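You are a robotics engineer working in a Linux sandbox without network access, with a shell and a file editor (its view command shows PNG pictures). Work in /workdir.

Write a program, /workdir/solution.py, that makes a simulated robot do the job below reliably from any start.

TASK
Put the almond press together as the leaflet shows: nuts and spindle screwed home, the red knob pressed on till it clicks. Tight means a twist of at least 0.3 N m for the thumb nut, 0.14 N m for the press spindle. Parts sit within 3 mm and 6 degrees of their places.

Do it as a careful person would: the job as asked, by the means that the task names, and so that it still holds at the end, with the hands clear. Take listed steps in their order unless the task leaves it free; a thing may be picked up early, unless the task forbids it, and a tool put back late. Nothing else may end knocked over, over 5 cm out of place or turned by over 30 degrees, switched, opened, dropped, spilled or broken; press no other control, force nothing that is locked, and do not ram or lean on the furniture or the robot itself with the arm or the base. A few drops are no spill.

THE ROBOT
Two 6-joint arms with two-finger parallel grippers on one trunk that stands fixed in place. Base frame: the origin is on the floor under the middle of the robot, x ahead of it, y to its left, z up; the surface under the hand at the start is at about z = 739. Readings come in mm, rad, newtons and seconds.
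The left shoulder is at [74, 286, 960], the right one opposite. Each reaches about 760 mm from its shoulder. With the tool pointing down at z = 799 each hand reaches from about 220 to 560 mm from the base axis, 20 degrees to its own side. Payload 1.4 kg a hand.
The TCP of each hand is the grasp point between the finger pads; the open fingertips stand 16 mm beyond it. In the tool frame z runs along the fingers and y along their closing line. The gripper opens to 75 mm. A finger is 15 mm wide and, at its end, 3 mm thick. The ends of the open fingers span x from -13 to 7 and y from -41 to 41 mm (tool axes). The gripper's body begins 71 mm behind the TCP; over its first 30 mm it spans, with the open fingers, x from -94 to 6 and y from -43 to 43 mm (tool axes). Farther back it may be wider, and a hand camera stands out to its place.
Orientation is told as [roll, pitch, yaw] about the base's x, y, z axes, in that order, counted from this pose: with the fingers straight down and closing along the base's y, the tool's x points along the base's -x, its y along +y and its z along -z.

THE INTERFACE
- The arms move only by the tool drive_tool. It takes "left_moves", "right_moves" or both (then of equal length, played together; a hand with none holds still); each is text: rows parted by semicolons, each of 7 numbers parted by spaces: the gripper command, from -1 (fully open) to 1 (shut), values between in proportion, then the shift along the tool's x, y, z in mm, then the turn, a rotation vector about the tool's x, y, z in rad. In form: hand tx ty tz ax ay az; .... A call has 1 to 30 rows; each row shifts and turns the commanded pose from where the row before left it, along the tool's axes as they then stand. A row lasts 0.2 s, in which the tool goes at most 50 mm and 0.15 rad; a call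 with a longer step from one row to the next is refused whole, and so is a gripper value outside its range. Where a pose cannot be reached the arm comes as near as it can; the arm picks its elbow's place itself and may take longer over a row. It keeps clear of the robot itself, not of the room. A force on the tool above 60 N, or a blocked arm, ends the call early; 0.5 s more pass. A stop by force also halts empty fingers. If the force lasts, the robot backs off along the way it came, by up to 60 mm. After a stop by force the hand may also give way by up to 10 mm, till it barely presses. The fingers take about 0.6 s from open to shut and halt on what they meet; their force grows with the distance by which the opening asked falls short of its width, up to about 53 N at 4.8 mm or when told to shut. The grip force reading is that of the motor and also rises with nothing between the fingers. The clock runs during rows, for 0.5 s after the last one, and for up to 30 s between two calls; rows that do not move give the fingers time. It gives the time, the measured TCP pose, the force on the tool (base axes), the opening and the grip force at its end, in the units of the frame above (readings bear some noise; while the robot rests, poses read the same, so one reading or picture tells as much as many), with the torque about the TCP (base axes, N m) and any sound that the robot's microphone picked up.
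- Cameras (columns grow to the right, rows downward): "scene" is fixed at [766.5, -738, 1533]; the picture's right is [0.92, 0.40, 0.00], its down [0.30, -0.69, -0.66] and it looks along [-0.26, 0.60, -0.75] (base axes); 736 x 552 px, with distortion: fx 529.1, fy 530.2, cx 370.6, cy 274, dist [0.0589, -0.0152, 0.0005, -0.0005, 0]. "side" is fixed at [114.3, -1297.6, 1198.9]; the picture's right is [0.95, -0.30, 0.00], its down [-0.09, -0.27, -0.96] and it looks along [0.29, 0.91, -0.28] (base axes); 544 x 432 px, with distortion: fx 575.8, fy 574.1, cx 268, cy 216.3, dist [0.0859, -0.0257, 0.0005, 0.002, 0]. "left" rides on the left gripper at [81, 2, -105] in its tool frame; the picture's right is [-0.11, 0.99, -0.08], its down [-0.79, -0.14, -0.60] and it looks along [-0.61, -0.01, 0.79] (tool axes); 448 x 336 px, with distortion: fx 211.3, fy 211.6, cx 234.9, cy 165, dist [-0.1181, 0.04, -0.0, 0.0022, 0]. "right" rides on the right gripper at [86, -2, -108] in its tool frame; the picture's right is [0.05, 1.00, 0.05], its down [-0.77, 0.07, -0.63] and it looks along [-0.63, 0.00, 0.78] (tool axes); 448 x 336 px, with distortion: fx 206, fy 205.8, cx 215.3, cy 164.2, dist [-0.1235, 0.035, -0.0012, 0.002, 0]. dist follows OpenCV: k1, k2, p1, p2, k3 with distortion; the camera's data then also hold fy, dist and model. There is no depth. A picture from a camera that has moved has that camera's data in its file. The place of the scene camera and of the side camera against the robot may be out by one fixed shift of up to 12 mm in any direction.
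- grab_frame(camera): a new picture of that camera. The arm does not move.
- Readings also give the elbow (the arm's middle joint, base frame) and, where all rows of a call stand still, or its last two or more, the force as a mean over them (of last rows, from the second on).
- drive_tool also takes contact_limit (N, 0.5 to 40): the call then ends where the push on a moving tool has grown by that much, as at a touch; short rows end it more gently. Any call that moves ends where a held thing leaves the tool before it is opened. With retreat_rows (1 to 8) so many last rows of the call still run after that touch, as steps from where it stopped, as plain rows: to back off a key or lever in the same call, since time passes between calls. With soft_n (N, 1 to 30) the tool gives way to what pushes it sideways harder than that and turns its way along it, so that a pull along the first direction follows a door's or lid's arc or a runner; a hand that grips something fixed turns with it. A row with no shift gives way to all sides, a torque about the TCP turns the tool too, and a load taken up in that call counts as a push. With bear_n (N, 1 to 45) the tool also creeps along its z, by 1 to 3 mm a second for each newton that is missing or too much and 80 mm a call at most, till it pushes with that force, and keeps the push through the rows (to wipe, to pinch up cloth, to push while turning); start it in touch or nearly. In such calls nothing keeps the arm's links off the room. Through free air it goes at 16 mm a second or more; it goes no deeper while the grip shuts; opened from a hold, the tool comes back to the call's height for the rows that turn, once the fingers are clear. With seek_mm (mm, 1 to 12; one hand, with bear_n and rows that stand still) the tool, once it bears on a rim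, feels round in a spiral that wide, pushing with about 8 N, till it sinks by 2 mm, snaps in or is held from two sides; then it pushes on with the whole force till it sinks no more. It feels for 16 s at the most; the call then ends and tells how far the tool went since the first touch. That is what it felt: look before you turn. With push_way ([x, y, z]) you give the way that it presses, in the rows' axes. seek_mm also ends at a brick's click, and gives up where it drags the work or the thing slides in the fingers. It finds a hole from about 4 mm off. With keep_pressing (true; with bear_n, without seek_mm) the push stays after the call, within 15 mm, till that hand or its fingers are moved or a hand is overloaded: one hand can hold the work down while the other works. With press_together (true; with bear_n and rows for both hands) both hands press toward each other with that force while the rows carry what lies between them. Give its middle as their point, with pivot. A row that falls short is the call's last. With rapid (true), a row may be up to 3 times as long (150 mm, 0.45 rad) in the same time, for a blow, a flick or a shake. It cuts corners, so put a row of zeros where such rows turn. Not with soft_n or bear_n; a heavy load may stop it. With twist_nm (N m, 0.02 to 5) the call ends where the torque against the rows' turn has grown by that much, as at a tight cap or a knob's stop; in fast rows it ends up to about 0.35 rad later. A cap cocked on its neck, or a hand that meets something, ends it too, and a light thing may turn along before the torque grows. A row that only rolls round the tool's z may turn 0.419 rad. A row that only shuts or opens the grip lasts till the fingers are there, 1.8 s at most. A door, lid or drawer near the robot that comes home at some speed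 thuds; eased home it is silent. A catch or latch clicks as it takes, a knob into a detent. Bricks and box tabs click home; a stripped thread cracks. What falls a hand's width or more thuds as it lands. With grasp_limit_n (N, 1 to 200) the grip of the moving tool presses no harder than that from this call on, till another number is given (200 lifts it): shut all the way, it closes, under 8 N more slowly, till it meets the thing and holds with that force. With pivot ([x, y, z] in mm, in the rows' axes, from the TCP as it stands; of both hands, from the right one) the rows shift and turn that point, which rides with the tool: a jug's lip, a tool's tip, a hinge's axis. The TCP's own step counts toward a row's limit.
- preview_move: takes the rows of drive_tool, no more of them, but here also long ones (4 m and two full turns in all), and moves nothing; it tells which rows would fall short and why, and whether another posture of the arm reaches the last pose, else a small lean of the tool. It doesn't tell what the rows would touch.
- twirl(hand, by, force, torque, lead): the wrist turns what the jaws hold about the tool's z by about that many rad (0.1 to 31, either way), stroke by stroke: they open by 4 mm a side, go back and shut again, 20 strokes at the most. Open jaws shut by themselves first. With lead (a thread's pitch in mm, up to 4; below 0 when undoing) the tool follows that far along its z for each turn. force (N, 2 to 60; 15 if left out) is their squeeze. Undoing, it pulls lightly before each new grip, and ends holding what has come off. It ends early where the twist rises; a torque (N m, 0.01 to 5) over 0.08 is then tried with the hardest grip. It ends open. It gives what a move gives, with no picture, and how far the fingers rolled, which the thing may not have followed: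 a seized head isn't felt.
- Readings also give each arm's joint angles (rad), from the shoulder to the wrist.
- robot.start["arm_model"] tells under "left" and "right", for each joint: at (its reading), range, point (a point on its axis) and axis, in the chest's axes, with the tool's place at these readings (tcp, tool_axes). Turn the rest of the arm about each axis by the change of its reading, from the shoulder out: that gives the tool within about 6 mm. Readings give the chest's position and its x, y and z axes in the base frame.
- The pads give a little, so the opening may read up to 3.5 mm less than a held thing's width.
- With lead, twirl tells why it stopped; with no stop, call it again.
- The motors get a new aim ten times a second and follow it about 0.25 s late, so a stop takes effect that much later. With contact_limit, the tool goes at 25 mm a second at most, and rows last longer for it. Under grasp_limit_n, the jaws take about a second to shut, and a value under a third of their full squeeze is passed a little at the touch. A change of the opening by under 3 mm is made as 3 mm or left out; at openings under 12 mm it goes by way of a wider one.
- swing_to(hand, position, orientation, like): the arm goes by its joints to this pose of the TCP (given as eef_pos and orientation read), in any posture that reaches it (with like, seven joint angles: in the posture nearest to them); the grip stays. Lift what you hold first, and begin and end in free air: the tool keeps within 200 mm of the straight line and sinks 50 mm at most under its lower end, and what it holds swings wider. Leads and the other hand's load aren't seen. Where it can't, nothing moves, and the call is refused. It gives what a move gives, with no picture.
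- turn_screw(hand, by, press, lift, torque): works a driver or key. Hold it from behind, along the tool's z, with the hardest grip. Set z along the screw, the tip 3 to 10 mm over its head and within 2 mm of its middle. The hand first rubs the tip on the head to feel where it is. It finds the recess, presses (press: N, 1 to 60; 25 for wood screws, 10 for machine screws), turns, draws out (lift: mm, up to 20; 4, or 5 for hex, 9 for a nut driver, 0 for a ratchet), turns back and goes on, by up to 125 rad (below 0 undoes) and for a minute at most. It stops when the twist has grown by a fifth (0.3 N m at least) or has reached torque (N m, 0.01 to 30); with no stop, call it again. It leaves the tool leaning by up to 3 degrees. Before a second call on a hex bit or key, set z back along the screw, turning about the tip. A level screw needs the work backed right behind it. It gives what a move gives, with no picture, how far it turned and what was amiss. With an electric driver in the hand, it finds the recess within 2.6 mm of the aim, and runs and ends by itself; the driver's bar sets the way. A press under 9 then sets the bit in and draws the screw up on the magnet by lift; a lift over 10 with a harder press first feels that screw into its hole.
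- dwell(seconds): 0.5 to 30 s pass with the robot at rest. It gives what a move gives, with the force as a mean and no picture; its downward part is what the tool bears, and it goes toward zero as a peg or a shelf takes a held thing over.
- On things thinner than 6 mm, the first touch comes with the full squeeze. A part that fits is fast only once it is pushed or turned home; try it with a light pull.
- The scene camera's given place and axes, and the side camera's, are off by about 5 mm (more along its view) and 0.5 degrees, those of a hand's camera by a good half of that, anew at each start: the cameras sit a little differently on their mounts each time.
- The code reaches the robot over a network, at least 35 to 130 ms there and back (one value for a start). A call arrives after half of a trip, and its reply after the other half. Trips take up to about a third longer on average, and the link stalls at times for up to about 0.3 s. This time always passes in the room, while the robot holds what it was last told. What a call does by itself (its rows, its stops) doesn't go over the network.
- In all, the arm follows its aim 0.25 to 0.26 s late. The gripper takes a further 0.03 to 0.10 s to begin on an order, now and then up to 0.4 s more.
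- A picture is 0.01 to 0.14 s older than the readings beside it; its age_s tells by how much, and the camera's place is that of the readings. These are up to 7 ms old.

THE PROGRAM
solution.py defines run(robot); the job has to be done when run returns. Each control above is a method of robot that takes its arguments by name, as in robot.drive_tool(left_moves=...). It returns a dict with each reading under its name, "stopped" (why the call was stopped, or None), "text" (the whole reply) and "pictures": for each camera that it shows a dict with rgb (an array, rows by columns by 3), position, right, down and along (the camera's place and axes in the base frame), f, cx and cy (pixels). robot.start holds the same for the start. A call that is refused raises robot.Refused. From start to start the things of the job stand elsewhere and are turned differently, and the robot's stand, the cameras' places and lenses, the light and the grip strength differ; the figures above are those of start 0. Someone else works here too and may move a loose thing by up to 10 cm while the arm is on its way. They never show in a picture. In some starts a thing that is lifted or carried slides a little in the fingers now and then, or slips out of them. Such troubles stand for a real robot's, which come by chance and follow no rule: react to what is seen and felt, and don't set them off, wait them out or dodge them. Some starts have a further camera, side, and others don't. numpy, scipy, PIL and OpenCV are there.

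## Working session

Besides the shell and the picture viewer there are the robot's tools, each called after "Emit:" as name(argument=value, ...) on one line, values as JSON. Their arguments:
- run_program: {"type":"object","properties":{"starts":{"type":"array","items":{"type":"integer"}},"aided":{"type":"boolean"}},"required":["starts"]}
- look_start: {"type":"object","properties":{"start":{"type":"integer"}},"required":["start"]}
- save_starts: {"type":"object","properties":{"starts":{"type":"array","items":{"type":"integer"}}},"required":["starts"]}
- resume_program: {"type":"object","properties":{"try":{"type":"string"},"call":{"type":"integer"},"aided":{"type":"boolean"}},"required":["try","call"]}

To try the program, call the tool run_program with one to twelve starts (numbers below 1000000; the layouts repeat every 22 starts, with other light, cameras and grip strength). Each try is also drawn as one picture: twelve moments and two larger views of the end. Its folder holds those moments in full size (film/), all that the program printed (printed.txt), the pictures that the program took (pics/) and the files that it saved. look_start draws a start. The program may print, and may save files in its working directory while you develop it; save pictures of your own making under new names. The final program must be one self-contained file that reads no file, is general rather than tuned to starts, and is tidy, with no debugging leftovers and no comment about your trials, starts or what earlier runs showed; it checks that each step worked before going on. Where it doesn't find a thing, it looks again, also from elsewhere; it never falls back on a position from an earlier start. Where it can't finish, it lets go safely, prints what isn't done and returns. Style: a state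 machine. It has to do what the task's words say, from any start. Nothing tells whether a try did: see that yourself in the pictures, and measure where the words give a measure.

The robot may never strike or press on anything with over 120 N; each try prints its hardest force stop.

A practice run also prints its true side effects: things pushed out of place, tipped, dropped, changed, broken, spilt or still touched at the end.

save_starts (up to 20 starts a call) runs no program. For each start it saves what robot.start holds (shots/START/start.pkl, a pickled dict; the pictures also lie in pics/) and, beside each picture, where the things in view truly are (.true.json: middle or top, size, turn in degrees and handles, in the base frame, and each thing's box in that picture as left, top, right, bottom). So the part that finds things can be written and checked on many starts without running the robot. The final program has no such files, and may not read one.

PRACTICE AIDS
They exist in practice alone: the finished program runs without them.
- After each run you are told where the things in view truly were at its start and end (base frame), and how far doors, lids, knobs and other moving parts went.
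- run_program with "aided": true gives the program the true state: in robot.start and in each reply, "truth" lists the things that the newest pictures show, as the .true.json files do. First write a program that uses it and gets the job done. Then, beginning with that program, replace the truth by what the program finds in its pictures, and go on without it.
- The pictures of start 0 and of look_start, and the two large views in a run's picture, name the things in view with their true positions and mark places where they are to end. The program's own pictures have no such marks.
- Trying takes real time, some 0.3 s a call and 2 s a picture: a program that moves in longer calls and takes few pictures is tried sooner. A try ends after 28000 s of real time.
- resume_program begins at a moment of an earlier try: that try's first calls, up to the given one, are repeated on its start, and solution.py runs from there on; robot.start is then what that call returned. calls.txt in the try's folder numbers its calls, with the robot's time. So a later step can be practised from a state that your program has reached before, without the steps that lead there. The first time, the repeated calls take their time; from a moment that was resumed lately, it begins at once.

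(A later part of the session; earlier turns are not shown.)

```bash
cd /workdir && cat src/00_head.py src/90_job.py
```

```text
"""Puts the almond press together as its leaflet shows."""

import collections
import contextlib
import copy
import functools
import itertools
import math

import cv2
import numpy as np
from scipy import ndimage
from scipy.spatial import ConvexHull
from scipy.spatial.transform import Rotation

PI = math.pi
UP = np.array([0.0, 0.0, 1.0])


# ---------------------------------------------------------------- poses

def turn(axis, angle):
    """Rotations about x, y or z (0, 1, 2) by one angle or by an array of them."""
    i, j = (axis + 1) % 3, (axis + 2) % 3
    R = np.zeros(np.shape(angle) + (3, 3))
    R[..., axis, axis] = 1
    R[..., i, i] = R[..., j, j] = np.cos(angle)
    R[..., j, i] = np.sin(angle)
    R[..., i, j] = -R[..., j, i]
    return R


rx, ry, rz = (functools.partial(turn, axis) for axis in range(3))


def rot(vector):
    return cv2.Rodrigues(np.array(vector, float))[0]


def rotvec(R):
    return Rotation.from_matrix(R).as_rotvec()


def swing(a, b):
    """The least rotation that turns the unit vector a into b."""
    axis = np.cross(a, b)
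    return rot(unit(axis) * math.atan2(norm(axis), a @ b))


def pose(R=np.eye(3), p=(0, 0, 0)):
    T = np.zeros(np.broadcast_shapes(R.shape[:-2], np.shape(p)[:-1]) + (4, 4))
    T[..., :3, :3], T[..., :3, 3], T[..., 3, 3] = R, p, 1
    return T


def shift(x=0.0, y=0.0, z=0.0):
    return pose(p=(x, y, z))


def inv(T):
    return pose(T[:3, :3].T, -T[:3, :3].T @ T[:3, 3])


def apply(T, points):
    origin = T[:3, 3] if T.ndim == 2 else T[..., None, :3, 3]
    return np.asarray(points, float) @ T[..., :3, :3].swapaxes(-1, -2) + origin


def nudge(T, twist):
    """T shifted by twist[:3] and turned about its own origin by twist[3:], in outer axes."""
    return pose(rot(twist[3:]) @ T[:3, :3], T[:3, 3] + twist[:3])


def gap(A, B):
    """The twist that nudges A onto B."""
    return np.concatenate([B[:3, 3] - A[:3, 3], rotvec(B[:3, :3] @ A[:3, :3].T)])


def norm(v):
    return np.linalg.norm(v, axis=-1)


def unit(v):
    return v / (norm(v)[..., None] + 1e-12)


def wrap(angle, period=2 * PI):
    return (angle + period / 2) % period - period / 2


def bearing(v):
    return math.atan2(v[1], v[0])


def heading(angle):
    return np.array([math.cos(angle), math.sin(angle), 0.0])


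def lean(T):
    """Angle between a pose's z axis and the vertical."""
    return math.acos(np.clip(T[2, 2], -1, 1))
# ---------------------------------------------------------------- the job

# The leaflet's steps: the part, what it goes on, its place there, and how deep it goes in or over.
STEPS = [
    ("cup", "base", (0, RING_Y, SHELF_Z + 1.3), 3), ("strainer", "cup", (0, 0, 21.5), 14),
    ("pan", "base", (0, AXIS_Y, BLOCK_Z + 1.2), 7), ("sieve", "pan", (0, 0, 4.5), 12), ("basket", "pan", (0, 0, 8), 8),
    ("ram", "basket", (0, 0, 0.5), 57), ("cap", "ram", (0, 0, 57), 8),
    *[("tube", "base", (x, AXIS_Y, BLOCK_Z + 1), 127.5) for x in (-ROD_X, ROD_X)], ("yoke", "base", (0, AXIS_Y, 172.7), 26.3),
    *[("nut", "base", (x, AXIS_Y, 193), 6) for x in (-ROD_X, ROD_X)],
    ("spindle", "yoke", (0, 0, -10.3), 30), ("knob", "spindle", (0, 0, 70.3), 9.3)]
PATIENCE = 70  # states that may pass without a step being ticked off


class Job:
    """The state machine. Each state is a method that does its step, checks it and returns the next state."""

    def __init__(self, robot):
        self.world = world = World(robot)
        self.seats = [Seat(world, *step) for step in STEPS]
        self.state, self.patience = self.look_round, PATIENCE
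        self.site = self.thing = self.plan = self.stopover = self.trouble = None
        self.cameras, self.stuck, self.failures = [], [], 0

    def step(self):
        self.patience -= 1
        try:
            self.state = self.state() if self.patience > 0 else self.stand_back()
        except (Trouble, ValueError) as trouble:
            self.state, self.trouble = self.recover, trouble

    def part(self):
        """The part for the leaflet's next step."""
        return next(thing for thing in self.world.all(self.seats[0].kind) if thing.seat in (None, self.seats[0]))

    def look_round(self):
        world = self.world
        for arm in world.arms.values():
            arm.take_over()
        for stray in (0.0, 0.3, 0.3):
            survey(world, stray)
            if world.known() == world.things:
                break
        for thing in (world.the("base"), self.part()):
            if not thing.found:
                self.trouble = f"the {thing.kind} is not to be seen"
                return self.stand_back
        return self.make_room

    def make_room(self):
        """Clears the base's way to where the hands can work on it."""
        world, base = self.world, self.world.the("base")
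        if not (base.found and self.part().found):
            return self.look_round
        self.site, in_way = choose_site(world, self.stuck)
        for self.thing in in_way:
            relay = plan_relay(world, Grips(world, self.thing), self.site)
            if relay:
                self.plan, self.stopover = relay
                return self.take
        if in_way:
            self.stuck += in_way
            return self.make_room
        return self.draw_base if norm(self.site[:3, 3] - base.at) > 0 else self.choose

    def draw_base(self):
        self.thing = self.world.the("base")
        drag(self.world, self.site)
        return self.make_room

    def choose(self):
        """Decides how the next part gets to its seat: at once, by a stopover, or after something has been shifted."""
        world, seat, self.thing = self.world, self.seats[0], self.part()
        ways = Grips(world, self.thing)
        self.plan, self.stopover = ways.plan(ways.fitting(seat)), None
        if self.plan:
            return self.take
        relay = plan_relay(world, ways, self.site, seat)
        neighbour = None if ways.plan() else hindrance(world, self.thing)
        if neighbour:
            relay = plan_relay(world, Grips(world, neighbour), self.site)
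        if not relay:
            self.plan = best_pull(world, ways)
            return self.pull
        self.thing, (self.plan, self.stopover) = neighbour or self.thing, relay
        return self.take

    def pull(self):
        draw_in(self.world, self.thing, self.plan)
        return self.make_room

    def take(self):
        make_way(self.plan.arm)
        self.failures = 0
        if not pick(self.plan, self.thing):
            return self.make_room
        return self.fit if self.stopover is None else self.put_aside

    def put_aside(self):
        arm = self.plan.arm
        set_down(arm, spare_places(arm) if self.failures else self.stopover @ grips(self.thing)[1])
        return self.make_room

    def fit(self):
        base = self.world.the("base")
        if not still_there(self.world, "scene", base):
            search(self.world, base)
        fitting = Fitting(self.plan.arm, self.seats[0])
        fitting.approach()
        fitting.enter()
        fitting.lower()
        if self.thing.kind in PAN_PLAY:
            fitting.centre()
        fitting.release()
        self.cameras = fitting.cameras
        return self.check

    def check(self):
        """Sees whether the part sits right. One that is ajar is taken up again."""
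        thing, cameras, self.cameras = self.thing, self.cameras, []
        if not inspect(self.world, thing, cameras):
            thing.seat = None
            return self.locate
        if not thing.seat.holds(thing):
            return self.make_room
        return self.screw if thing.kind in THREADED else self.press if thing.kind == "knob" else self.tick_off

    def screw(self):
        screwing = Screwing(self.world, self.thing)
        thread, strokes = screwing.thread, screwing.thread.travel / screwing.advance
        screwing.come()
        for count in range(int(1.5 * strokes) + 4):
            if screwing.left() > (0.3 if count < strokes - 1 else 1.5) and count < 1.5 * strokes:
                screwing.stroke()
            elif screwing.tighten() > thread.tight + 0.06 and screwing.left() < 2.5:
                withdraw(screwing.arm, 35)
                return self.tick_off
        raise Trouble(f"the {self.thing.kind} does not get tight")

    def press(self):
        if not press_on(self.world, self.thing):
            raise Trouble("the knob has not clicked")
        return self.tick_off

    def tick_off(self):
        self.seats.pop(0)
        self.world.heard, self.world.whim, self.patience, self.thing = "", 0.0, PATIENCE, None
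        return self.glance_round if self.seats else self.stand_back

    def glance_round(self):
        glance(self.world)
        return self.make_room

    def recover(self):
        """Gets the hands into free air. A part that is still held gets a second try, and then a new grip."""
        self.failures += 1
        self.world.whim += 0.7
        self.stuck.clear()
        for arm in self.world.arms.values():
            back_off(arm)
        if any(arm.held for arm in self.world.arms.values()):
            return self.fit if self.stopover is None and self.failures < 2 else self.put_aside
        return self.make_room if not self.thing else self.check if self.thing.seat else self.locate

    def locate(self):
        """Finds a thing that may have got anywhere, its own seat included."""
        thing, seat = self.thing, self.seats[0]
        if thing is self.part() and thing.parent is self.world.table and norm((thing.at - seat.pose()[:3, 3])[:2]) < 15:
            seat.take(thing)
            return self.check
        search(self.world, thing)
        return self.make_room

    def stand_back(self):
        """Sets down what is still held, gets both hands clear and tells what is left undone."""
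        arms = list(self.world.arms.values())
        for arm in arms * 3:
            with contextlib.suppress(Trouble, ValueError):
                back_off(arm)
                if arm.held:
                    set_down(arm, spare_places(arm))
        for arm in arms:
            with contextlib.suppress(Trouble):
                make_way(arm)
        if self.seats:
            print(f"Not fitted: {', '.join(seat.kind for seat in self.seats)}. Last trouble: {self.trouble}.")


def run(robot):
    job = Job(robot)
    while job.state:
        job.step()
```

```bash
cd /workdir && cat src/40_arm.py src/50_world.py
```

```text
# ---------------------------------------------------------------- the arms

class Trouble(Exception):
    """A step did not go as planned."""


class Slip(Trouble):
    """The jaws have lost their hold."""


WIDE_OPEN, HARDEST = 75.0, 200.0
ROW_TIME = 0.2
STIFFNESS = np.array([80.0, 80.0, 80.0, 10.0, 10.0, 10.0])  # N m per rad
FRICTION = np.array([7, 6, 4, 20, 18, 16]) * 1e-3  # rad by which a moving joint trails its aim
FRICTION_PER_NM = np.array([0, 2.7, 2.7, 12, 12, 0]) * 1e-3

# How an arm truly stands against its readings: rows of six numbers, with their spreads.
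MOUNT, OFFSET, FLEX, PLAY, SLACK = range(5)
ARM_ERRORS = np.array([[0, 0, -3, 0, -0.014, 0], [0] * 6, [0, 0, 0, 0.012, 0.012, 0],
                       [0.003, 0, 0, 0.001, 0.003, 0.002], [0] * 6])
ARM_SIGMAS = np.array([[10, 3, 4, 0.004, 0.006, 0], [0.01, 0.01, 0.01, 0.04, 0.03, 0.04],
                       [0, 0.001, 0.001, 0.008, 0.008, 0], [0.001, 0, 0, 0.001, 0.001, 0.001],
                       [0.002, 0.002, 0.003, 0.004, 0.003, 0.003]])

# Balls (x, y, z, radius) that cover a finger, y counted outward from its pad, and the rest of the hand.
FINGER_BALLS = np.array([
    (5.5, 1.5, 13.5, 2), (-5, 1.5, 13.5, 2), (0, 1.5, 13.5, 2), (5.5, 2, 5, 2.5), (-3, 2, 5, 2.5), (-12.5, 2, 5, 2.5),
    (5, 3, -5, 3), (-8, 3, -5, 3), (-22, 3, -5, 3), (4, 4, -15, 4), (-13, 4, -15, 4), (-31, 4, -15, 4),
    (2, 6, -27, 6), (-18, 6, -27, 6), (-41, 6, -27, 6), (-1, 9, -40, 9), (-26, 9, -40, 9), (-54, 9, -40, 9),
    (-3, 12, -56, 13), (-26, 12, -56, 13), (-48, 12, -56, 13), (-68, 12, -58, 13), (-87, 12, -61, 13)], float)
HAND_BALLS = np.array([
    *[(x, y, -82, 20) for x in (-11, -44, -77) for y in (-30, 0, 30)],
    *[(-44, 0, z, 34) for z in (-115, -145, -175)], *[(x, 0, -116, 10) for x in (5, 25, 45, 65)]], float)


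def eased(count):
    """Shares of a way, one for each row, that set out and arrive gently."""
    return (1 - np.cos(PI * np.arange(1, count + 1) / count)) / 2


def senses_along(start, path):
    """Which way each joint has to be pulled: before it sets out, and then at each point of the path."""
    senses = np.zeros((len(path) + 1, 6))
    for row, goal in zip(senses[1:], path):
        moves = abs(goal - start) > 7e-4
        row[:] = np.sign(goal - start) * moves
        start = np.where(moves, goal, start)
    for rows in (senses[::-1], senses):
        for before, row in zip(rows, rows[1:]):
            row[:] = np.where(row == 0, before, row)
    return senses


class Arm(Estimate):
    """One arm. Its methods speak of true poses and joint angles, and allow for the joints' friction."""

    def __init__(self, world, side, reply):
        super().__init__(world.belief, ARM_ERRORS, ARM_SIGMAS.ravel())
        self.world, self.side = world, side
        self.motor = self.angles_in(reply)
        self.lash = np.zeros(6)
        self.extra_lag = np.zeros((2, 6))
        self.aim, self.adrift = None, False
        self.asked, self.opening = WIDE_OPEN, reply[f"{side}_opening"]
        self.held, self.slipped = None, False
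        self.load, self.push = 0.0, np.zeros(6)
        self.lens = Picture(side, reply["pictures"][side])
        bracket = inv(forward(side, self.motor)[0]) @ self.lens.told
        self.camera = Frame(world.belief, self, bracket, [3, 3, 3, 0.005, 0.005, 0.005])

    # ---- where it is

    def angles_in(self, reply):
        q = np.array(reply[f"{self.side}_joint angles"], float)[[0, 1, 3, 4, 5, 6]] - [0, 0, 0, 0, PI / 2, 0]
        if self.side == "left":
            q[[0, 4, 5]] *= -1
        axes = Rotation.from_euler("xyz", reply[f"{self.side}_orientation"]).as_matrix() @ FINGERS_DOWN
        weights = np.repeat([0.007, 1.3], 3)
        J = weights[:, None] * jacobian(self.side, q)
        miss = weights * gap(forward(self.side, q)[0], pose(axes, reply[f"{self.side}_eef_pos"]))
        return q + np.linalg.solve(J.T @ J + np.eye(6), J.T @ miss)

    def read(self, reply):
        motor = self.angles_in(reply)
        moved, self.motor = motor - self.motor, motor
        self.lash = np.clip(self.lash + moved / 0.003, -1, 1)
        keep = np.ones((5, 6))
        keep[SLACK] = math.exp(-norm(moved) / 0.5)
        self.value = self.value * keep
        self.loosen((ARM_SIGMAS * np.sqrt(1 - keep ** 2)).ravel(), keep.ravel())
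        self.opening = reply[f"{self.side}_opening"]

    def correct(self, error):
        self.value = self.value + error.reshape(5, 6)

    def bias(self, q):
        return self.value[OFFSET] + self.value[FLEX] * own_weight(self.side, q) + self.value[SLACK]

    @property
    def q(self):
        return self.motor + self.bias(self.motor) - self.value[PLAY] * self.lash

    @property
    def mount(self):
        return nudge(pose(p=SHOULDER[self.side]), self.value[MOUNT]) @ pose(p=-SHOULDER[self.side])

    @property
    def T(self):
        return self.tool_at(self.q)

    def tool_at(self, q):
        return self.mount @ forward(self.side, q)[0]

    def solve(self, T):
        """Joint angles for tool poses; nan where they are out of reach."""
        q = inverse(self.side, inv(self.mount) @ T)
        motor = q - self.value[OFFSET]
        return np.where(((motor > JOINT_LOW) & (motor < JOINT_HIGH)).all(-1, keepdims=True), q, np.nan)

    def twists(self):
        _, points, axes = forward(self.side, self.q)
        joints = turn_twists(apply(self.mount, points), axes)
        return self.link(np.hstack([pose_twists(np.eye(3), SHOULDER[self.side]), joints,
                                    joints * own_weight(self.side, self.motor), -joints * self.lash, joints]))

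    def bodies(self, q=None):
        """The two fingers, then the rest of the arm, as they stand or at other joint angles."""
        T, points, axes = forward(self.side, self.q if q is None else q)
        T, (_, shoulder, elbow, wrist, knuckle, _) = self.mount @ T, apply(self.mount, points)
        crook = elbow + 58 * np.cross(unit(wrist - elbow), axes[2])
        limbs = ((knuckle, knuckle - 88 * axes[4], 32), (wrist - 35 * axes[3], wrist + 35 * axes[3], 34),
                 (crook, wrist, 30), (elbow - 45 * axes[2], elbow + 45 * axes[2], 45), (shoulder, elbow, 34))
        return [*(Body(FINGERS[s], T @ shift(y=s * self.opening / 2)) for s in (-1, 1)), Body(PALM, T),
                Body(HAND_CAMERA, T @ self.camera.value), *(limb(*ends) for ends in limbs)]

    def balls(self, q, opening):
        """Middles (n, m, 3) and radii (m) of balls that cover the arm at joint angles (n, 6) and one or n openings."""
        T, points, axes = forward(self.side, q)
        hand = np.vstack([FINGER_BALLS * [1, -1, 1, 1], FINGER_BALLS, HAND_BALLS, [*apply(self.camera.value, [0, 0, -12]), 19]])
        parting = np.outer(np.repeat([-0.5, 0.5, 0], [len(FINGER_BALLS), len(FINGER_BALLS), len(HAND_BALLS) + 1]), [0, 1, 0])
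        _, shoulder, elbow, wrist, knuckle, _ = points.swapaxes(0, 1)
        crook = elbow + 58 * np.cross(unit(wrist - elbow), axes[:, 2])
        limbs = [knuckle - 58 * axes[:, 4], *np.linspace(wrist, crook, 7), *np.linspace(elbow, shoulder, 7)[:4]]
        middles = np.concatenate([apply(T, hand[:, :3] + np.multiply.outer(opening, parting)), np.stack(limbs, 1)], 1)
        return apply(self.mount, middles), np.concatenate([hand[:, 3], np.full(len(limbs), 44.0)])

    # ---- moving it

    def give(self, q, wrench):
        """How far the aims have to lead for the TCP to exert a force (N) and a torque (N m)."""
        return jacobian(self.side, q).T @ (np.repeat([1e-3, 1.0], 3) * wrench) / STIFFNESS

    def lead(self, q, sense):
        """How far the aims have to lead for the joints to move in these senses."""
        band = FRICTION + FRICTION_PER_NM * abs(own_weight(self.side, q))
        learnt = (self.extra_lag[0] * (1 - sense) + self.extra_lag[1] * (1 + sense)) / 2
        return sense * band + learnt + self.give(q, np.array([0, 0, self.load, 0, 0, 0]))

    def take_over(self):
        """Sets the aim, which rows only shift, to where the arm stands. Close to the robot's body that has to wait."""
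        T = forward(self.side, np.clip(self.motor, JOINT_LOW, JOINT_HIGH))[0]
        self.aim, self.push, self.adrift, self.world.mover = inverse(self.side, T), np.zeros(6), True, self
        orientation = Rotation.from_matrix(T[:3, :3] @ FINGERS_DOWN).as_euler("xyz")
        with contextlib.suppress(Trouble):
            self.world.call("swing_to", hand=self.side, position=T[:3, 3].tolist(), orientation=orientation.tolist())
            self.adrift = False

    def rows(self, aims):
        """Each row's text and the aim at its end."""
        last, before = self.aim, forward(self.side, self.aim)[0]
        for aim in aims:
            whole = gap(before, forward(self.side, aim)[0])
            for q in np.linspace(last, aim, 2 + int(max(norm(whole[:3]) / 45, norm(whole[3:]) / 0.135)))[1:]:
                after = forward(self.side, q)[0]
                numbers = [1 - 2 * self.asked / WIDE_OPEN, *gap(np.eye(4), inv(before) @ after)]
                yield " ".join(f"{number:.6f}" for number in numbers), q
                before = after
            last = aim

    def send(self, aims, **options):
        rows = list(self.rows(np.clip(aims, JOINT_LOW - 0.015, JOINT_HIGH + 0.015)))
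        for first in range(0, len(rows), 30):
            texts, ends = zip(*rows[first:first + 30])
            reply = self.world.call("drive_tool", **{f"{self.side}_moves": "; ".join(texts)}, **options)
            self.aim = ends[-1]
            if reply["stopped"] or ("out of reach" in reply["text"] and not options):
                why = reply["stopped"] or "out of reach"
                self.slipped = "left the tool" in why
                self.take_over()
                raise (Slip if self.slipped else Trouble)(f"the {self.side} arm stopped: {why}")

    def follow(self, path, settle=2, wrench=None, touching=False):
        """Moves through joint angles, one a row, and builds up `wrench` along the way."""
        if self.world.mover is not self:  # what the other arm did may have reset this one's aim
            self.take_over()
        play = self.value[PLAY]
        links = np.vstack([self.motor - play * self.lash, path - self.bias(path - self.value[OFFSET])])
        senses = senses_along(links[0], links[1:])
        motors = links + play * np.where(senses == 0, self.lash, senses)
        aims = [motor + self.lead(motor, sense) for motor, sense in zip(motors, senses)]
        pushes = np.linspace(self.push, np.zeros(6) if wrench is None else wrench, len(aims))
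        aims, self.push = [aim + self.give(aim, push) for aim, push in zip(aims, pushes)], pushes[-1]
        before = self.motor
        self.send(aims + aims[-1:] * settle)
        turned = np.where(senses[-1] > 0, links[-1] - links.min(0), links.max(0) - links[-1]) > 0.008
        self.lash = np.where(turned & (senses[0] != senses[-1]), senses[-1], self.lash)
        if self.adrift:
            self.take_over()
        elif wrench is None and not touching:
            self.learn(motors[-1] - self.motor, senses[-1], turned | ((self.motor - before) * senses[-1] > 0.0015))

    def learn(self, short, sense, moved):
        """Notes by how much the joints fell short; one that has not budged needs a little more yet."""
        if abs(short).max() > 0.07:
            self.take_over()
            raise Trouble(f"the {self.side} arm is held back")
        change = np.where(moved, 0.7 * short, sense * 0.0025)
        self.extra_lag = np.clip(self.extra_lag + change * [sense < 0, sense > 0], -0.03, 0.03)

    def line(self, T, speed):
        """Joint angles along the straight way to T, at about `speed` mm/s."""
        start = self.T
        way = gap(start, T)
        count = max(2, math.ceil(max(norm(way[:3]), 200 * norm(way[3:])) / (speed * ROW_TIME)))
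        return self.through([nudge(start, share * way) for share in eased(count)])

    def through(self, poses):
        path = self.solve(np.array(poses))
        if np.isnan(path[-1]).any():
            raise Trouble(f"the {self.side} arm does not reach there")
        return path[~np.isnan(path[:, 0])]

    def move(self, T, speed=60.0, within=None):
        """Goes straight to T, and mends what is left till the TCP is `within` so many mm."""
        self.follow(self.line(T, speed), settle=3 if within else 1)
        for _ in range(4 if within else 0):
            left = gap(self.T, T)
            if norm(left[:3]) < within and norm(left[3:]) < 0.012 * within:
                break
            self.follow(self.line(T, 15.0), settle=3)

    def pinpoint(self, T, spot):
        """Joint angles that put a spot of the tool's frame where it lies at the tool pose T.

        The turret and the elbow, which move in jerks, stay as they are.
        """
        q, free, asked = self.q, [1, 3, 4, 5], [0, 1, 2, 5]
        for _ in range(3):
            now = self.tool_at(q) @ pose(p=spot)
            _, points, axes = forward(self.side, q)
            J = turn_twists(apply(self.mount, points) - now[:3, 3], axes)[asked][:, free] * [[1], [1], [1], [80]]
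            miss = gap(now, T @ pose(p=spot))[asked] * [1, 1, 1, 80]
            q[free] += np.linalg.solve(J.T @ J + 200 * np.eye(4), J.T @ miss)
        return q

    def turn_joints(self, goal, rows, **options):
        self.follow(np.linspace(self.q, goal, rows + 1)[1:], **options)

    def reach(self, points):
        """Level distance from the shoulder."""
        return norm(np.asarray(points)[..., :2] - self.mount[:2, 3] - SHOULDER[self.side] @ self.mount[:2, :3].T)

    def shut(self, squeeze):
        self.asked, self.slipped = 0.0, False
        self.send([self.aim] * 3, grasp_limit_n=squeeze)

    def open(self, opening):
        """Opening from a hold may reset the robot's aim."""
        self.asked = min(opening, WIDE_OPEN)
        self.send([self.aim] * 2, grasp_limit_n=HARDEST)
        self.take_over()

    def relax(self):
        """Takes all push off the joints."""
        self.push = np.zeros(6)
        self.send(np.linspace(self.aim, self.motor + self.lead(self.motor, np.zeros(6)), 5)[1:])


def limb(a, b, radius):
    along = unit(b - a)
    return Body([Round(FINGER, radius, 0, norm(b - a))], pose(swing(UP, along), a))
# ---------------------------------------------------------------- the room as the cameras show it

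def flat(across, turn=0.0, height=0.05, tip=0.0):
    """Sigmas of a pose that is mostly free in the level plane."""
    return np.array([across, across, height, tip, tip, turn])


STAND = Body([box(FINGER, (-140, 172), (-445, 445), (815, 863), False), Round(FINGER, 35, 860, 1600, at=(-40, 0)),
              *(Round(FINGER, 45, 860, 990, at=at[:2]) for at in SHOULDER.values())], np.eye(4))


class Thing(Frame):
    """A thing of the kit. It rides on the table, on the press's base or on a hand."""

    def __init__(self, world, kind):
        super().__init__(world.belief, world.table, np.eye(4), np.zeros(6))
        self.kind = kind
        self.scale = Estimate(world.belief, np.ones(1), [0.04]) if kind == "leaflet" else world.scale
        self.found = False
        self.seat = None

    @property
    def at(self):
        return self.T[:3, 3]

    def body(self, T=None):
        return Body(SHAPES[self.kind], self.T if T is None else T, self.scale.value[0])

    def play(self, point, sigmas):
        """Modes of error for shifts, and for turns about a point of the parent's frame."""
        return pose_twists(np.eye(3), point - self.value[:3, 3]) * sigmas

    def point(self, x=0.0, y=0.0, z=0.0):
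        """The thing's pose, shifted by nominal lengths along its own axes."""
        return self.T @ pose(p=self.scale.value * [x, y, z])


class Finger:
    """Lets a finger be measured like a thing, which tells how its hand's camera sits."""

    def __init__(self, arm, s):
        self.arm, self.s, self.twists, self.scale = arm, s, arm.twists, None

    def body(self):
        return Body(FINGERS[self.s], self.arm.T @ shift(y=self.s * self.arm.opening / 2))


class Sighting:
    """One thing in one picture."""

    def __init__(self, thing, picture, camera, screens):
        self.thing, self.picture = thing, picture
        body = thing.body()
        others = [b for b in screens if b.solids is not body.solids or norm(b.T[:3, 3] - body.T[:3, 3]) > 1e-6]
        self.outline = Outline(picture, camera, body, others)

    def link(self, camera_twists):
        """How the thing's twist against the camera, and its size, follow from the filter's errors."""
        twists = self.thing.twists() - camera_twists
        return np.vstack([twists, self.thing.scale.link([[1.0]]) if self.thing.scale else 0 * twists[:1]])

    def motion(self, camera):
        """Pixel motion (n, 2, 7) for that twist and size."""
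        body, outline = self.thing.body(), self.outline
        outline.place(camera, body)
        return np.dstack([outline.motion(np.zeros(3)), outline.growth(body.T[:3, 3])])

    def evidence(self, camera, reach):
        """Normal equations for them. Each edge as a whole may seem a little off, and so may the thing."""
        outline, motion = self.outline, self.motion(camera)
        offset, clear = outline.match(reach)
        weight = 4 * clear * np.where(outline.border, 1, 0.3) / (1 + (offset / (0.4 * reach)) ** 2)
        curves = outline.curve[:, None] == np.unique(outline.curve)
        doubts = np.hstack([curves * math.hypot(0.35, 0.3 / outline.pixel), 0.15 * outline.normals])
        rows = np.column_stack([np.einsum("ni,nid->nd", outline.normals, motion), offset, doubts])
        H = rows.T @ (rows * weight[:, None])
        H = H[:8, :8] - H[:8, 8:] @ np.linalg.solve(H[8:, 8:] + np.eye(len(H) - 8), H[8:, :8])
        return H[:7, :7], H[:7, 7]

    def quality(self, camera, within=1.2):
        """The share of the outline that lies on an edge of the picture."""
        self.outline.place(camera, self.thing.body())
        offset, clear = self.outline.match(within + 0.8)
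        return float(np.mean(((abs(offset) < within) & (clear > 0.25))[self.outline.border]))


class World:
    """The robot, its cameras and the things, kept up to date from readings and pictures."""

    def __init__(self, robot):
        self.robot, start = robot, robot.start
        self.rng = np.random.default_rng(1)
        self.whim = 0.0  # how much chance weighs in the choice of grips, so that a failed one is not tried over and over
        self.belief = Belief()
        self.scale = Estimate(self.belief, np.ones(1), [0.025])
        self.table = Frame(self.belief, None, shift(z=739), flat(0, height=8))
        self.arms = {side: Arm(self, side, start) for side in SHOULDER}
        self.fixed = [name for name in ("scene", "side") if name in start["pictures"]]
        self.cameras = {side: arm.camera for side, arm in self.arms.items()}
        for name in self.fixed:
            told = Picture(name, start["pictures"][name]).told
            self.cameras[name] = Frame(self.belief, None, told, [7, 7, 7, 0.007, 0.007, 0.007])
        self.things = [Thing(self, kind) for kind in [*SHAPES, "tube", "nut"]]
        self.reply, self.heard, self.mover = start, "", None
        self.top, self.walls = None, []

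    def call(self, control, **arguments):
        try:
            reply = getattr(self.robot, control)(**arguments)
        except self.robot.Refused as refusal:
            raise Trouble(f"{control} was refused: {refusal}") from refusal
        if control != "grab_frame":
            self.heard += reply["text"]
            self.read(reply)
        return reply

    def read(self, reply):
        self.reply = reply
        for arm in self.arms.values():
            arm.read(reply)

    def picture(self, camera):
        return Picture(camera, self.call("grab_frame", camera=camera)["pictures"][camera])

    def all(self, kind):
        return [thing for thing in self.things if thing.kind == kind]

    def the(self, kind):
        return self.all(kind)[0]

    def known(self):
        return [thing for thing in self.things if thing.found and (not thing.seat or thing.parent.found)]

    def other(self, arm):
        return next(other for other in self.arms.values() if other is not arm)

    @property
    def size(self):
        return self.scale.value[0]

    @property
    def level(self):
        return self.table.T[2, 3]

    def robot_bodies(self):
        return [STAND, *(body for arm in self.arms.values() for body in arm.bodies())]

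    def sightings(self, picture, things):
        camera = self.cameras[picture.camera].T
        screens = [thing.body() for thing in self.known()] + self.robot_bodies()
        sightings = [Sighting(thing, picture, camera, screens) for thing in things]
        return [sighting for sighting in sightings if sighting.outline.border.sum() >= 6]

    def fit(self, picture, things, least=0.4, roam=np.inf):
        """Lays the things' outlines on the picture and learns from those that fit at `least` so well.

        Returns the quality of the fit for each thing that ought to show.
        """
        belief, camera = self.belief, self.cameras[picture.camera]
        sightings = self.sightings(picture, things)
        if not sightings:
            return {}
        saved, twists = belief.save(), camera.twists()
        links = [s.link(twists) for s in sightings]
        modes = belief.modes(np.vstack(links))
        motions = [s.motion(camera.T) @ (link @ modes) for s, link in zip(sightings, links)]
        drawn = best_draw([s.outline for s in sightings], motions, self.rng, roam)
        belief.correct(modes @ drawn)
        qualities = {}
        for reaches, within in (((4, 3), 1.8), ((2, 1.5, 1.5), 1.2)):
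            sightings, twists = self.sightings(picture, [s.thing for s in sightings]), camera.twists()
            links = [s.link(twists) @ modes for s in sightings]
            for reach in reaches:
                H, g, eye = np.eye(len(drawn)), -drawn, camera.T
                for sighting, link in zip(sightings, links):
                    matrix, vector = sighting.evidence(eye, reach)
                    H, g = H + link.T @ matrix @ link, g + link.T @ vector
                step = np.linalg.solve(H, g)
                drawn = drawn + step
                belief.correct(modes @ step)
            qualities.update({s.thing: s.quality(camera.T, within) for s in sightings})
            sightings = [s for s in sightings if qualities[s.thing] >= least]
            if not sightings:
                belief.restore(saved)
                return qualities
        belief.spread -= modes @ (np.eye(len(H)) - np.linalg.inv(H)) @ modes.T
        return qualities

    def anchor(self, picture, but=(), roam=np.inf):
        """Settles where the picture was taken from, by the things that are nearest in it."""
        camera = self.cameras[picture.camera].T
        things = [thing for thing in self.known() if thing not in but and thing.kind != "leaflet"
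                  and picture.within(picture.project(apply(inv(camera), thing.at)), -100)]
        things.sort(key=lambda thing: (thing.kind != "base") * norm(thing.at - camera[:3, 3]))
        return self.fit(picture, things[:16 if picture.camera in self.fixed else 9], 0.45, roam)

    def track(self, picture, thing, doubts):
        """Measures a thing that may have shifted, trying ever wider doubts. None if it is hidden."""
        start = self.belief.save()
        best, outcome = None, start
        for sigmas in doubts:
            self.belief.restore(start)
            thing.loosen(sigmas)
            quality = self.fit(picture, [thing]).get(thing)
            if quality is not None and (best is None or quality > best + 0.1):
                best, outcome = quality, self.belief.save() if quality >= 0.4 else start
            if best is None or best > 0.85:
                break
        self.belief.restore(outcome)
        return best
```

```bash
cd /workdir && cat src/75_handling.py src/80_arranging.py
```

```text
# ---------------------------------------------------------------- picking up and setting down

# The pan is loose between its pins. This is how far each part of its stack moves before the pan goes along.
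PAN_PLAY = {"pan": 0.0, "sieve": 0.8, "basket": 2.0, "ram": 2.8}


class Seat:
    """Where a part belongs: a place on its host, and how deep it goes in or over from the top."""

    def __init__(self, world, kind, host, place, depth):
        self.base, self.host = world.the("base"), world.the(host)
        self.kind, self.place, self.nominal_depth = kind, place, depth

    @property
    def depth(self):
        return self.nominal_depth * self.host.scale.value[0]

    def pose(self, height=0.0):
        return pose(self.base.T[:3, :3], self.host.point(*self.place)[:3, 3] + height * UP)

    def nearest(self, thing):
        """Of the like poses that a part can have here, the one nearest to its own."""
        return min(self.pose() @ spins(HOLDS[self.kind].turns), key=lambda T: norm(gap(T, thing.T)[3:]))

    def take(self, thing):
        """Notes that a part has been left here, and may have sunk the rest of its way."""
        T = self.nearest(thing)
        x, y, height = thing.at - T[:3, 3]
        thing.seat = self
        thing.put(self.base, shift(x / 2, y / 2, np.clip(height / 3, 0, 5)) @ T,
                  flat(1.2 + math.hypot(x, y) / 3, 0.03, np.clip(height / 3, 1.5, 5), 0.025))

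    def holds(self, thing):
        """Whether a part sits right. One that has sunk into a deep seat is centred by it, whatever it seems."""
        miss = gap(self.nearest(thing), thing.T)
        return norm(miss[:2]) < min(self.depth, 8) and miss[2] < 3 and norm(miss[3:5]) < 0.09 and abs(miss[5]) < 0.09


def grasp(arm, T, rise, width, squeeze):
    """Comes straight down on a tool pose and shuts the jaws on something of about this width."""
    above = shift(z=rise) @ T
    arm.follow(arm.line(above, 40.0), settle=3)
    arm.move(T, speed=30.0, within=1.5)
    arm.shut(squeeze)
    if not max(width - 5.5, 0.4) < arm.opening < width + 5.5:
        raise Trouble(f"the jaws shut to {arm.opening:.1f} mm, not to {width:.0f}")


def pick(plan, thing):
    """Takes a thing up after a close look. False, with nothing touched, if the plan no longer suits."""
    arm, hold, rise = plan.arm, hold_for(thing, plan.grip), headroom(thing)
    world, planned = arm.world, thing.T @ plan.grip
    arm.asked = WIDE_OPEN
    travel(arm, arm.solve(shift(z=rise) @ planned))
    if not still_there(world, arm.side, thing):
        search(world, thing)
        return False
    T = thing.T @ plan.grip
    if norm(gap(planned, T) * [1, 1, 0.5, 0, 0, 60]) > 8 or np.isnan(arm.solve(np.array([T, shift(z=rise) @ T]))).any():
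        return False
    arm.asked = gape(hold)
    grasp(arm, T, rise - 8, hold.width * world.size, hold.squeeze)
    # A rim that is pinched aslant rocks into line with the pads, as far as their opening tells.
    slant, slant_left = math.asin(plan.grip[2, 1]) * (thing.kind in RIM_RADII), max(arm.opening - 3, 0) / 9
    bite, ideal = pose(p=BITE), inv(slanted(plan.grip, slant - np.clip(slant, -slant_left, slant_left)))
    slid = gap(bite, inv(arm.T) @ T @ bite) * [1, 0, 1, 0, 1, 0]
    thing.put(arm, arm.T @ nudge(bite, slid) @ inv(bite) @ ideal, np.zeros(6))
    firm, pinched = [1.2, 0.4, 1.0, 0.012, 0.025, 0.02], [1.2, 0.8, 1, 0.05 + 0.2 * abs(slant), 0.04, 0.1]
    thing.loosen(thing.play(BITE, firm if hold.width > 8 else pinched))
    arm.held, arm.load, thing.seat = thing, hold.weight, None
    arm.follow(arm.line(shift(z=rise) @ T, 35.0))
    return True


def let_go(arm):
    """Opens the jaws round the held thing and draws the hand off upward."""
    kind, arm.held, arm.load = arm.held.kind, None, 0.0
    arm.open(arm.opening + 2 * HOLDS[kind].room - 2)
    withdraw(arm, 60.0 if kind == "tube" else 35.0)


def back_off(arm):
    """Lifts the hand off whatever it is at, with the jaws opened unless they still hold a part."""
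    if arm.held and (arm.slipped or arm.opening < 0.3):
        arm.held.put(arm.world.table, arm.held.T, np.zeros(6))
        arm.held, arm.load = None, 0.0
    arm.take_over()
    if not arm.held and arm.asked < 10:
        arm.open(arm.opening + 16)
    for _ in range(5):
        here, above = Space(arm).clearance(np.array([arm.q, arm.solve(shift(z=35) @ arm.T)]))
        if here < 12 and not above < min(here, 0) - 8:
            withdraw(arm, 35)


def withdraw(arm, rise):
    """Lifts the hand straight up, as far as the arm goes."""
    path = arm.solve(np.array([shift(z=share * rise) @ arm.T for share in eased(2 + int(rise / 8))]))
    path = path[~np.isnan(path[:, 0])]
    if len(path):
        arm.follow(path, touching=True)


def carry(arm, target):
    """Takes the held thing to a pose in free air, and sees how it sits in the jaws by now."""
    thing, world = arm.held, arm.world
    travel(arm, arm.through([target @ inv(thing.value)])[0])
    picture = world.picture(arm.side)
    world.anchor(picture, but=[thing])
    world.track(picture, thing, [thing.play(BITE, k * np.array([1, 0.1, 1, 0.01, 0.03, 0.005])) for k in (0.5, 4)])


def set_down(arm, targets):
    """Sets the held thing on the table at one of some poses."""
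    thing, world = arm.held, arm.world
    target = inv(world.table.T) @ targets[handiest(arm, targets, 30)]
    make_way(arm)
    carry(arm, shift(z=30) @ world.table.T @ target)
    target = world.table.T @ target
    arm.move(shift(z=6) @ target @ inv(thing.value), speed=30.0)
    arm.follow(arm.line(shift(z=-3) @ target @ inv(thing.value), 10.0), touching=True)
    thing.put(world.table, pose(target[:3, :3], [*thing.at[:2], target[2, 3]]), flat(1.2, 0.015))
    let_go(arm)
    if not still_there(world, arm.side, thing):
        search(world, thing)


class Fitting:
    """Brings the held part into its seat, watched by both hands' cameras and the fixed one."""

    def __init__(self, arm, seat):
        self.arm, self.world, self.thing, self.seat = arm, arm.world, arm.held, seat
        turns = spins(HOLDS[seat.kind].turns)
        self.turn = turns[handiest(arm, seat.pose() @ turns, seat.depth + 14)]
        self.cameras = [arm.side, "scene"]

    def tool(self, height, aside=(0, 0)):
        """The tool pose that has the part so high above its seat."""
        return shift(*aside) @ self.seat.pose(height) @ self.turn @ inv(self.thing.value)

    def angles(self, height, aside):
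        return self.arm.pinpoint(self.tool(height, aside), self.thing.value[:3, 3])

    def height(self):
        return self.thing.at[2] - self.seat.pose()[2, 3]

    def astray(self):
        return norm((self.thing.at - self.seat.pose()[:3, 3])[:2]) > 7

    def watch(self):
        parts = [thing for thing in self.world.known() if thing.seat or thing.kind == "base" or thing is self.thing]
        return measure(self.world, self.cameras, parts)[self.thing]

    def approach(self):
        arm, helper = self.arm, self.world.other(self.arm)
        carry(arm, self.seat.pose(self.seat.depth + 14) @ self.turn)
        if look_at(helper, self.thing.at, [self.thing, self.seat.host], unlike=arm.camera.T[:3, 3]):
            self.cameras.append(helper.side)
        self.watch()

    def line_up(self, aside):
        """Sets the wrist so that a dip of the shoulder alone leads the part into the seat's mouth."""
        arm = self.arm
        for attempt in range(6):
            mouth = self.angles(self.seat.depth, aside)
            if attempt == 5 or norm((mouth - arm.q)[3:] * [250, 180, 80]) < 0.45:
                return mouth
            arm.turn_joints(np.concatenate([arm.q[:3], mouth[3:]]), 2, settle=4)

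    def dip(self, aside, depth):
        """Dips the part so deep into the mouth. Where the shoulder's arc slants, the wrist soon has to help."""
        arm, mouth = self.arm, self.line_up(aside)
        goal, reach = arm.q, arm.reach(self.thing.at) - 20
        slants = self.thing.at[2] < SHOULDER[arm.side][2] - 0.2 * reach
        goal[1] = mouth[1] + (2.5 if slants else depth) / reach
        arm.turn_joints(goal, 2 + int(abs(goal[1] - arm.q[1]) * reach / 1.6), touching=True)
        if slants:
            arm.turn_joints(self.angles(self.seat.depth - depth, aside), 4, touching=True)

    def enter(self):
        """Pecks at the mouth, looking anew each time and trying ever further round it, till the part goes in."""
        arm, thing, depth = self.arm, self.thing, self.seat.depth
        for attempt in range(12):
            aside = 0.9 * math.sqrt(max(attempt - 1, 0)) * heading(2.4 * attempt)[:2]
            if self.astray():
                withdraw(arm, max(depth + 14 - self.height(), 0))
                arm.move(self.tool(depth + 14, aside), speed=20.0, within=3.0)
            arm.move(self.tool(depth + 4.5, aside), speed=20.0, within=2.0)
            self.watch()
            if not self.astray():
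                self.dip(aside, min(depth + 3, 8))
            if self.height() < max(depth - 4, 1.8) and not self.astray():
                return
            thing.loosen(thing.play(BITE, [0.5, 0.1, 0.5, 0.01, 0.02, 0.003]))
            withdraw(arm, 5)
        raise Trouble(f"the {thing.kind} does not go in")

    def lower(self):
        """Takes the part down to the bottom of its seat, with a small circling where it sticks."""
        arm = self.arm
        arm.follow(arm.line(self.tool(-3), 18.0), touching=True)
        for radius in (2, 3.5, 5):
            if self.height() < 2.5:
                return
            circle = [self.tool(max(self.height() - 8, -3), radius * heading(a)[:2]) for a in np.linspace(0, 2 * PI, 12)]
            arm.follow(arm.through([arm.T, *circle]), touching=True)
            arm.follow(arm.line(self.tool(-3), 18.0), touching=True)
        if self.astray():
            raise Trouble(f"the {self.thing.kind} has gone down beside its seat")

    def shove(self, place):
        """Brings the part to a place just off the bottom of its seat, pushing along what it sits in."""
        aside, lead = (place - self.seat.pose()[:3, 3])[:2], np.zeros(2)
        for _ in range(5):
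            self.arm.turn_joints(self.angles(1.5, aside + lead), 2, settle=3, touching=True)
            short = (place - self.thing.at)[:2]
            if norm(short) < 0.7:
                return
            lead = np.clip(lead + 0.8 * short, -7, 7)

    def centre(self):
        """Draws the pan under the spindle's axis by the held part, and then sets that part there too."""
        pan, thing = self.world.the("pan"), self.thing
        for attempt in range(3):
            for part in (part for part in map(self.world.the, PAN_PLAY) if part.seat):
                part.loosen(flat(1.5, 0.02))
            self.watch()
            axis = self.seat.base.point(y=AXIS_Y)[:3, 3]
            stray = (pan.at - axis) * [1, 1, 0]
            if norm(stray) < 1.4 or thing is pan or attempt == 2:
                break
            self.shove(axis - PAN_PLAY[thing.kind] * unit(stray))
        if norm((thing.at - axis)[:2]) > 0.8:
            self.shove(axis)

    def release(self):
        self.seat.take(self.thing)
        let_go(self.arm)


def watch_press(world, cameras, pushed=1.0):
    """Measures the press as it stands, which a hand may have pushed by about so many mm."""
    base = world.the("base")
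    base.loosen(flat(pushed, 0.012 * pushed))
    return measure(world, cameras, [base, *(thing for thing in world.known() if thing.seat)])


def inspect(world, thing, cameras):
    """Measures a part at its seat, and again from new places unless it plainly sits right. False if it isn't there."""
    if cameras and watch_press(world, cameras)[thing] >= 0.5 and thing.seat.holds(thing):
        return True
    near, far = sorted(world.arms.values(), key=lambda arm: arm.reach(thing.at))
    make_way(near)
    look_at(near, thing.at, [thing])
    look_at(far, thing.at, [thing], unlike=near.camera.T[:3, 3])
    thing.loosen(flat(2.0, 0.05, 2.5, 0.05))
    return watch_press(world, [near.side, far.side, "scene"])[thing] >= 0.3
# ---------------------------------------------------------------- making room and bringing things within reach

FINISHED_PRESS = [*SHAPES["base"][:2], Round(MESH, 49, BLOCK_Z, 135, at=(0, AXIS_Y)),
                  box(GREEN, (-94, 94), (AXIS_Y - 16, AXIS_Y + 16), (BLOCK_Z, ROD_Z)),
                  Round(STEEL, 14, ROD_Z, 265, at=(0, AXIS_Y))]
THREADS = np.array([(0, AXIS_Y, 0), (-ROD_X, AXIS_Y, 0), (ROD_X, AXIS_Y, 0)])
BASE_CORNERS = np.array([(x, y, 0) for x in (-95, 95) for y in (-95, 95)])
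ELBOW_ROOM = np.vstack([BASE_CORNERS, [(x, -168, 0) for x in (-15, 15)]])  # with the hand that brings the cup


def site_margins(world, sites):
    """By how many mm the base, at each of some poses, has its threads under an upright hand, stands on the table,
    and keeps off the robot's stand."""
    threads, corners, room = (apply(sites, world.size * points) for points in (THREADS, BASE_CORNERS, ELBOW_ROOM))
    reach = np.array([arm.reach(threads) for arm in world.arms.values()])
    turnable = np.minimum([395, 430, 430] - reach, reach - 200).max(0)
    return np.array([turnable.min(-1), world.top.inside(corners).min(-1) + 48, room[..., 0].min(-1) - 175])


def off_line(points, a, b):
    """Level distance of points from the line between two others."""
    points, way = (points - a)[..., :2], (b - a)[:2]
    return norm(points - np.clip(points @ way / (way @ way), 0, 1)[..., None] * way)


def lane_gaps(base, sites, points):
    """How near the base comes to some points, by stage of its straight way and by site."""
    places = apply(inv(base.T), points)[:, :2]
    ways = np.linspace(0, 1, 12)[:, None, None] * apply(inv(base.T), sites[:, :3, 3])[:, :2]
    return abs(places - ways[:, :, None]).max(-1) - 95 * base.scale.value[0]


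def choose_site(world, stuck=()):
    """Where the base is best drawn to, and the parts that are in its way. Those that are `stuck` have to stay."""
    base = world.the("base")
    if any(tube.seat for tube in world.all("tube")) or (world.the("cup").seat and site_margins(world, base.T).min() > -25):
        return base.T, []
    spots = CELLS[::3, ::3].reshape(-1, 2)
    sites = pose(base.T[:3, :3], np.column_stack([spots, np.full(len(spots), base.at[2])]))
    sites = np.concatenate([some[site_margins(world, some).min(0) > least] for some, least in ((base.T[None], 0), (sites, 15))])
    threads, ways = apply(sites, THREADS), norm(sites[:, :3, 3] - base.at)
    far_reach = np.max([arm.reach(threads[:, 0]) for arm in world.arms.values()], axis=0)
    costs, in_way = 0.003 * ways + 3.0 * (ways > 0) + 0.012 * np.maximum(far_reach - 440, 0), {}
    costs += np.maximum([60, 48, 35] - site_margins(world, sites).T, 0) @ [0.025, 0.05, 0.03]
    for thing in world.known():
        if thing.kind not in ("base", "tube") and not thing.seat:
            skin = thing.body().skin()
            gaps = lane_gaps(base, sites, skin).min(-1)
            blocks = (gaps < np.minimum(gaps[0] - 1, 22)).any(0)
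            if thing.kind in HOLDS and thing not in stuck:
                arm = min(world.arms.values(), key=lambda arm: arm.reach(skin).min())
                under_arm = off_line(threads, SHOULDER[arm.side], thing.at).min(-1) < np.where(ways > 0, 105, 85)
                costs += blocks + 0.5 * np.clip(1 - gaps[-1] / 70, 0, 1) + 6 * under_arm * (arm.reach(skin).min() > 660)
                in_way[thing] = blocks
            else:
                costs += 30 * blocks + 2 * np.clip(1 - gaps[-1] / 90, 0, 1)
    if not len(costs) or costs.min() > 30:
        raise Trouble("there is no place for the base within reach")
    return sites[costs.argmin()], [thing for thing, blocks in in_way.items() if blocks[costs.argmin()]]


def free_places(world, thing, arms, site, count):
    """Poses on the table for a thing, within reach, with room about them and off the base's way; and their drawbacks."""
    base, cells = world.the("base"), CELLS[:140:2, ::2]
    points = np.column_stack([cells.reshape(-1, 2), np.full(cells[..., 0].size, world.level + 8)])
    room = np.min([lane_gaps(base, site[None], points).min((0, 1)) - 10, world.top.inside(points) + 20, points[:, 0] - 160,
                   *(other.body().distance(points) for other in world.known() if other is not thing)], axis=0)
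    handy = np.any([abs(arm.reach(points) - 400) < 150 for arm in arms], axis=0)
    spots = world.rng.permutation(points[(room > 35) & handy])[:12 * count]
    places = pose(rz(world.rng.uniform(0, 2 * PI, len(spots))), spots - 8 * UP) @ resting(thing)
    index = np.rint((apply(places, thing.body(np.eye(4)).skin())[..., :2] - cells[0, 0]) / (2 * CELL)).astype(int)
    gaps = room[np.ravel_multi_index(index.T, cells.shape[:2], mode="clip")].min(0)
    order = np.argsort(-np.minimum(gaps, 45), kind="stable")[:count]
    order = order[gaps[order] > 15]
    return places[order], 20 / np.minimum(gaps[order], 80) + 0.0005 * norm(spots[order] - thing.at)


def spare_places(arm):
    """Poses at which the held thing may be got rid of."""
    return free_places(arm.world, arm.held, [arm], arm.world.the("base").T, 300)[0]


def resting(thing):
    return SPINDLE_LYING if thing.kind == "spindle" else np.eye(4)


def plan_relay(world, ways, site, seat=None):
    """A plan to take a thing, and a pose to set it down at from which it can go on to its seat. None if there is none."""
    thing, takers = ways.thing, [arm for arm, efforts in zip(ways.arms, ways.taking) if efforts.min() < np.inf]
    count = 30 if len(ways.turns) > 1 else 40 if thing.kind == "pan" else 400
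    places, drawbacks = free_places(world, thing, takers, site, count)
    if not len(places):
        return None
    there = ways.efforts(places[:, None] @ ways.turns, 35, [Body(FINISHED_PRESS, site, world.size)]).min(2)
    bringing = (ways.taking.min(1)[:, None] + there).min((0, 2))
    onward = (there + (ways.fitting(seat)[:, None] if seat else 0)).min((0, 2))
    best = (bringing + np.minimum(onward, 30 + 0.01 * norm(places[:, :3, 3] - site[:3, 3])) + drawbacks).argmin()
    plan = ways.plan(there[:, best])
    return plan and (plan, places[best])


def handles(world):
    """Grips on the base's pins and rods: the tool's pose in its frame, the width held, and how readily it tips and veers."""
    size = world.size
    for toward, tilt in () if world.the("cup").seat else itertools.product((-PI / 2, PI / 2), TILTS):
        yield grip_pose(size * np.array([0, -18.9, BLOCK_Z + 0.7]), toward, tilt), 34.2, 0.0
    for rod, toward, tilt, height in itertools.product(THREADS[1:], ALL_ROUND, TILTS, (6, 25, 45, 65, 85)):
        yield grip_pose(size * (rod + (BLOCK_Z + height) * UP), toward, tilt), 7.6, 2.5 + 0.06 * height


def cramped(arm, poses):
    """Whether the aim, which runs ahead of a hand that pulls inward, would put its camera into the robot's stand."""
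    aims = np.nan_to_num(arm.solve(poses)) + [0, 0, 0.05, 0.3, 0, 0]
    return STAND.distance((arm.tool_at(aims) @ arm.camera.value)[:, :3, 3]) < 45


def plan_drag(world, site):
    """The arm, the grip, its width, the room above it and the pose that the base gets to: its site or one on the way."""
    base, plans = world.the("base"), []
    poses, widths, drawbacks = (np.array(column) for column in zip(*handles(world)))
    way = gap(base.T, site)
    for arm, width in itertools.product(world.arms.values(), set(widths)):
        rise, some = 30 if width > 20 else 70, poses[widths == width]
        taking = drawbacks[widths == width] + effort(Space(arm, alone=True), base.T @ some, rise, width + 18)
        for share in (share for share in (1, 0.75, 0.55, 0.35) if share == 1 or share * norm(way) > 50):
            end = nudge(base.T, share * way)
            space = Space(arm, but=[base], extra=[base.body(end)], alone=True)
            costs = taking + effort(space, end @ some, rise, width + 18) + 2 * cramped(arm, end @ some)
            plans.append((costs.min() + (share < 1) + 2 * (1 - share), arm, some[costs.argmin()], width, rise, end))
    cost, *plan = min(plans, key=lambda plan: plan[0])
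    if cost == np.inf:
        raise Trouble("neither hand can take hold of the base")
    return plan


def haul(arm, end):
    """Slides the gripped base along. Lest it tip, the pull is aimed at its foot, and the steps are short while it lags."""
    world, base, pull, length = arm.world, arm.world.the("base"), 3.0, 5.0
    grip, height = inv(base.T) @ arm.T, arm.T[2, 3]
    for _ in range(25):
        way, level = gap(base.T, end) * [1, 1, 0, 0, 0, 1], pose((base.T @ grip)[:3, :3], [*arm.T[:2, 3], height])
        if arm.T[2, 3] > height + 12:
            arm.follow(arm.line(level, 15.0), wrench=np.zeros(6))
            break
        if norm(way[:3]) < 12:
            break
        along, length = unit(way[:3]), min(length, norm(way[:3]) - 4)
        goal = nudge(level, np.array([*length * along, 0, 0, np.clip(way[5], -0.003 * length, 0.003 * length)]))
        torque = np.cross((world.level - height) / 1000 * UP, pull * along)
        arm.follow(arm.line(goal, 30.0), wrench=np.array([*pull * (along - 0.2 * UP), *torque]))
        moved = gap(level, arm.T) * [1, 1, 0, 0, 0, 0]
        lag = length - moved[:3] @ along
        pull, length = min(pull + 0.3 * max(lag + 3, 0), 14.5), np.clip(length * (2 if lag < 2 else 1 if lag < 5 else 0.5), 5, 45)
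        base.correct(moved)
        if norm(moved) > 6:
            base.loosen(base.play(arm.T[:3, 3], flat(2, 0.15)))
            measure(world, ["scene"], [base])
    arm.relax()


def drag(world, site):
    """Draws the base over the table toward its site."""
    base = world.the("base")
    arm, grip, width, rise, end = plan_drag(world, site)
    make_way(arm)
    arm.asked = WIDE_OPEN
    travel(arm, arm.solve(shift(z=rise) @ base.T @ grip))
    if still_there(world, arm.side, base):
        arm.asked = width + 18
        grasp(arm, base.T @ grip, rise - 8, width * world.size, HARDEST)
        haul(arm, end)
        arm.open(width + 18)
        withdraw(arm, rise)
        if still_there(world, arm.side, base):
            return
    search(world, base)
```

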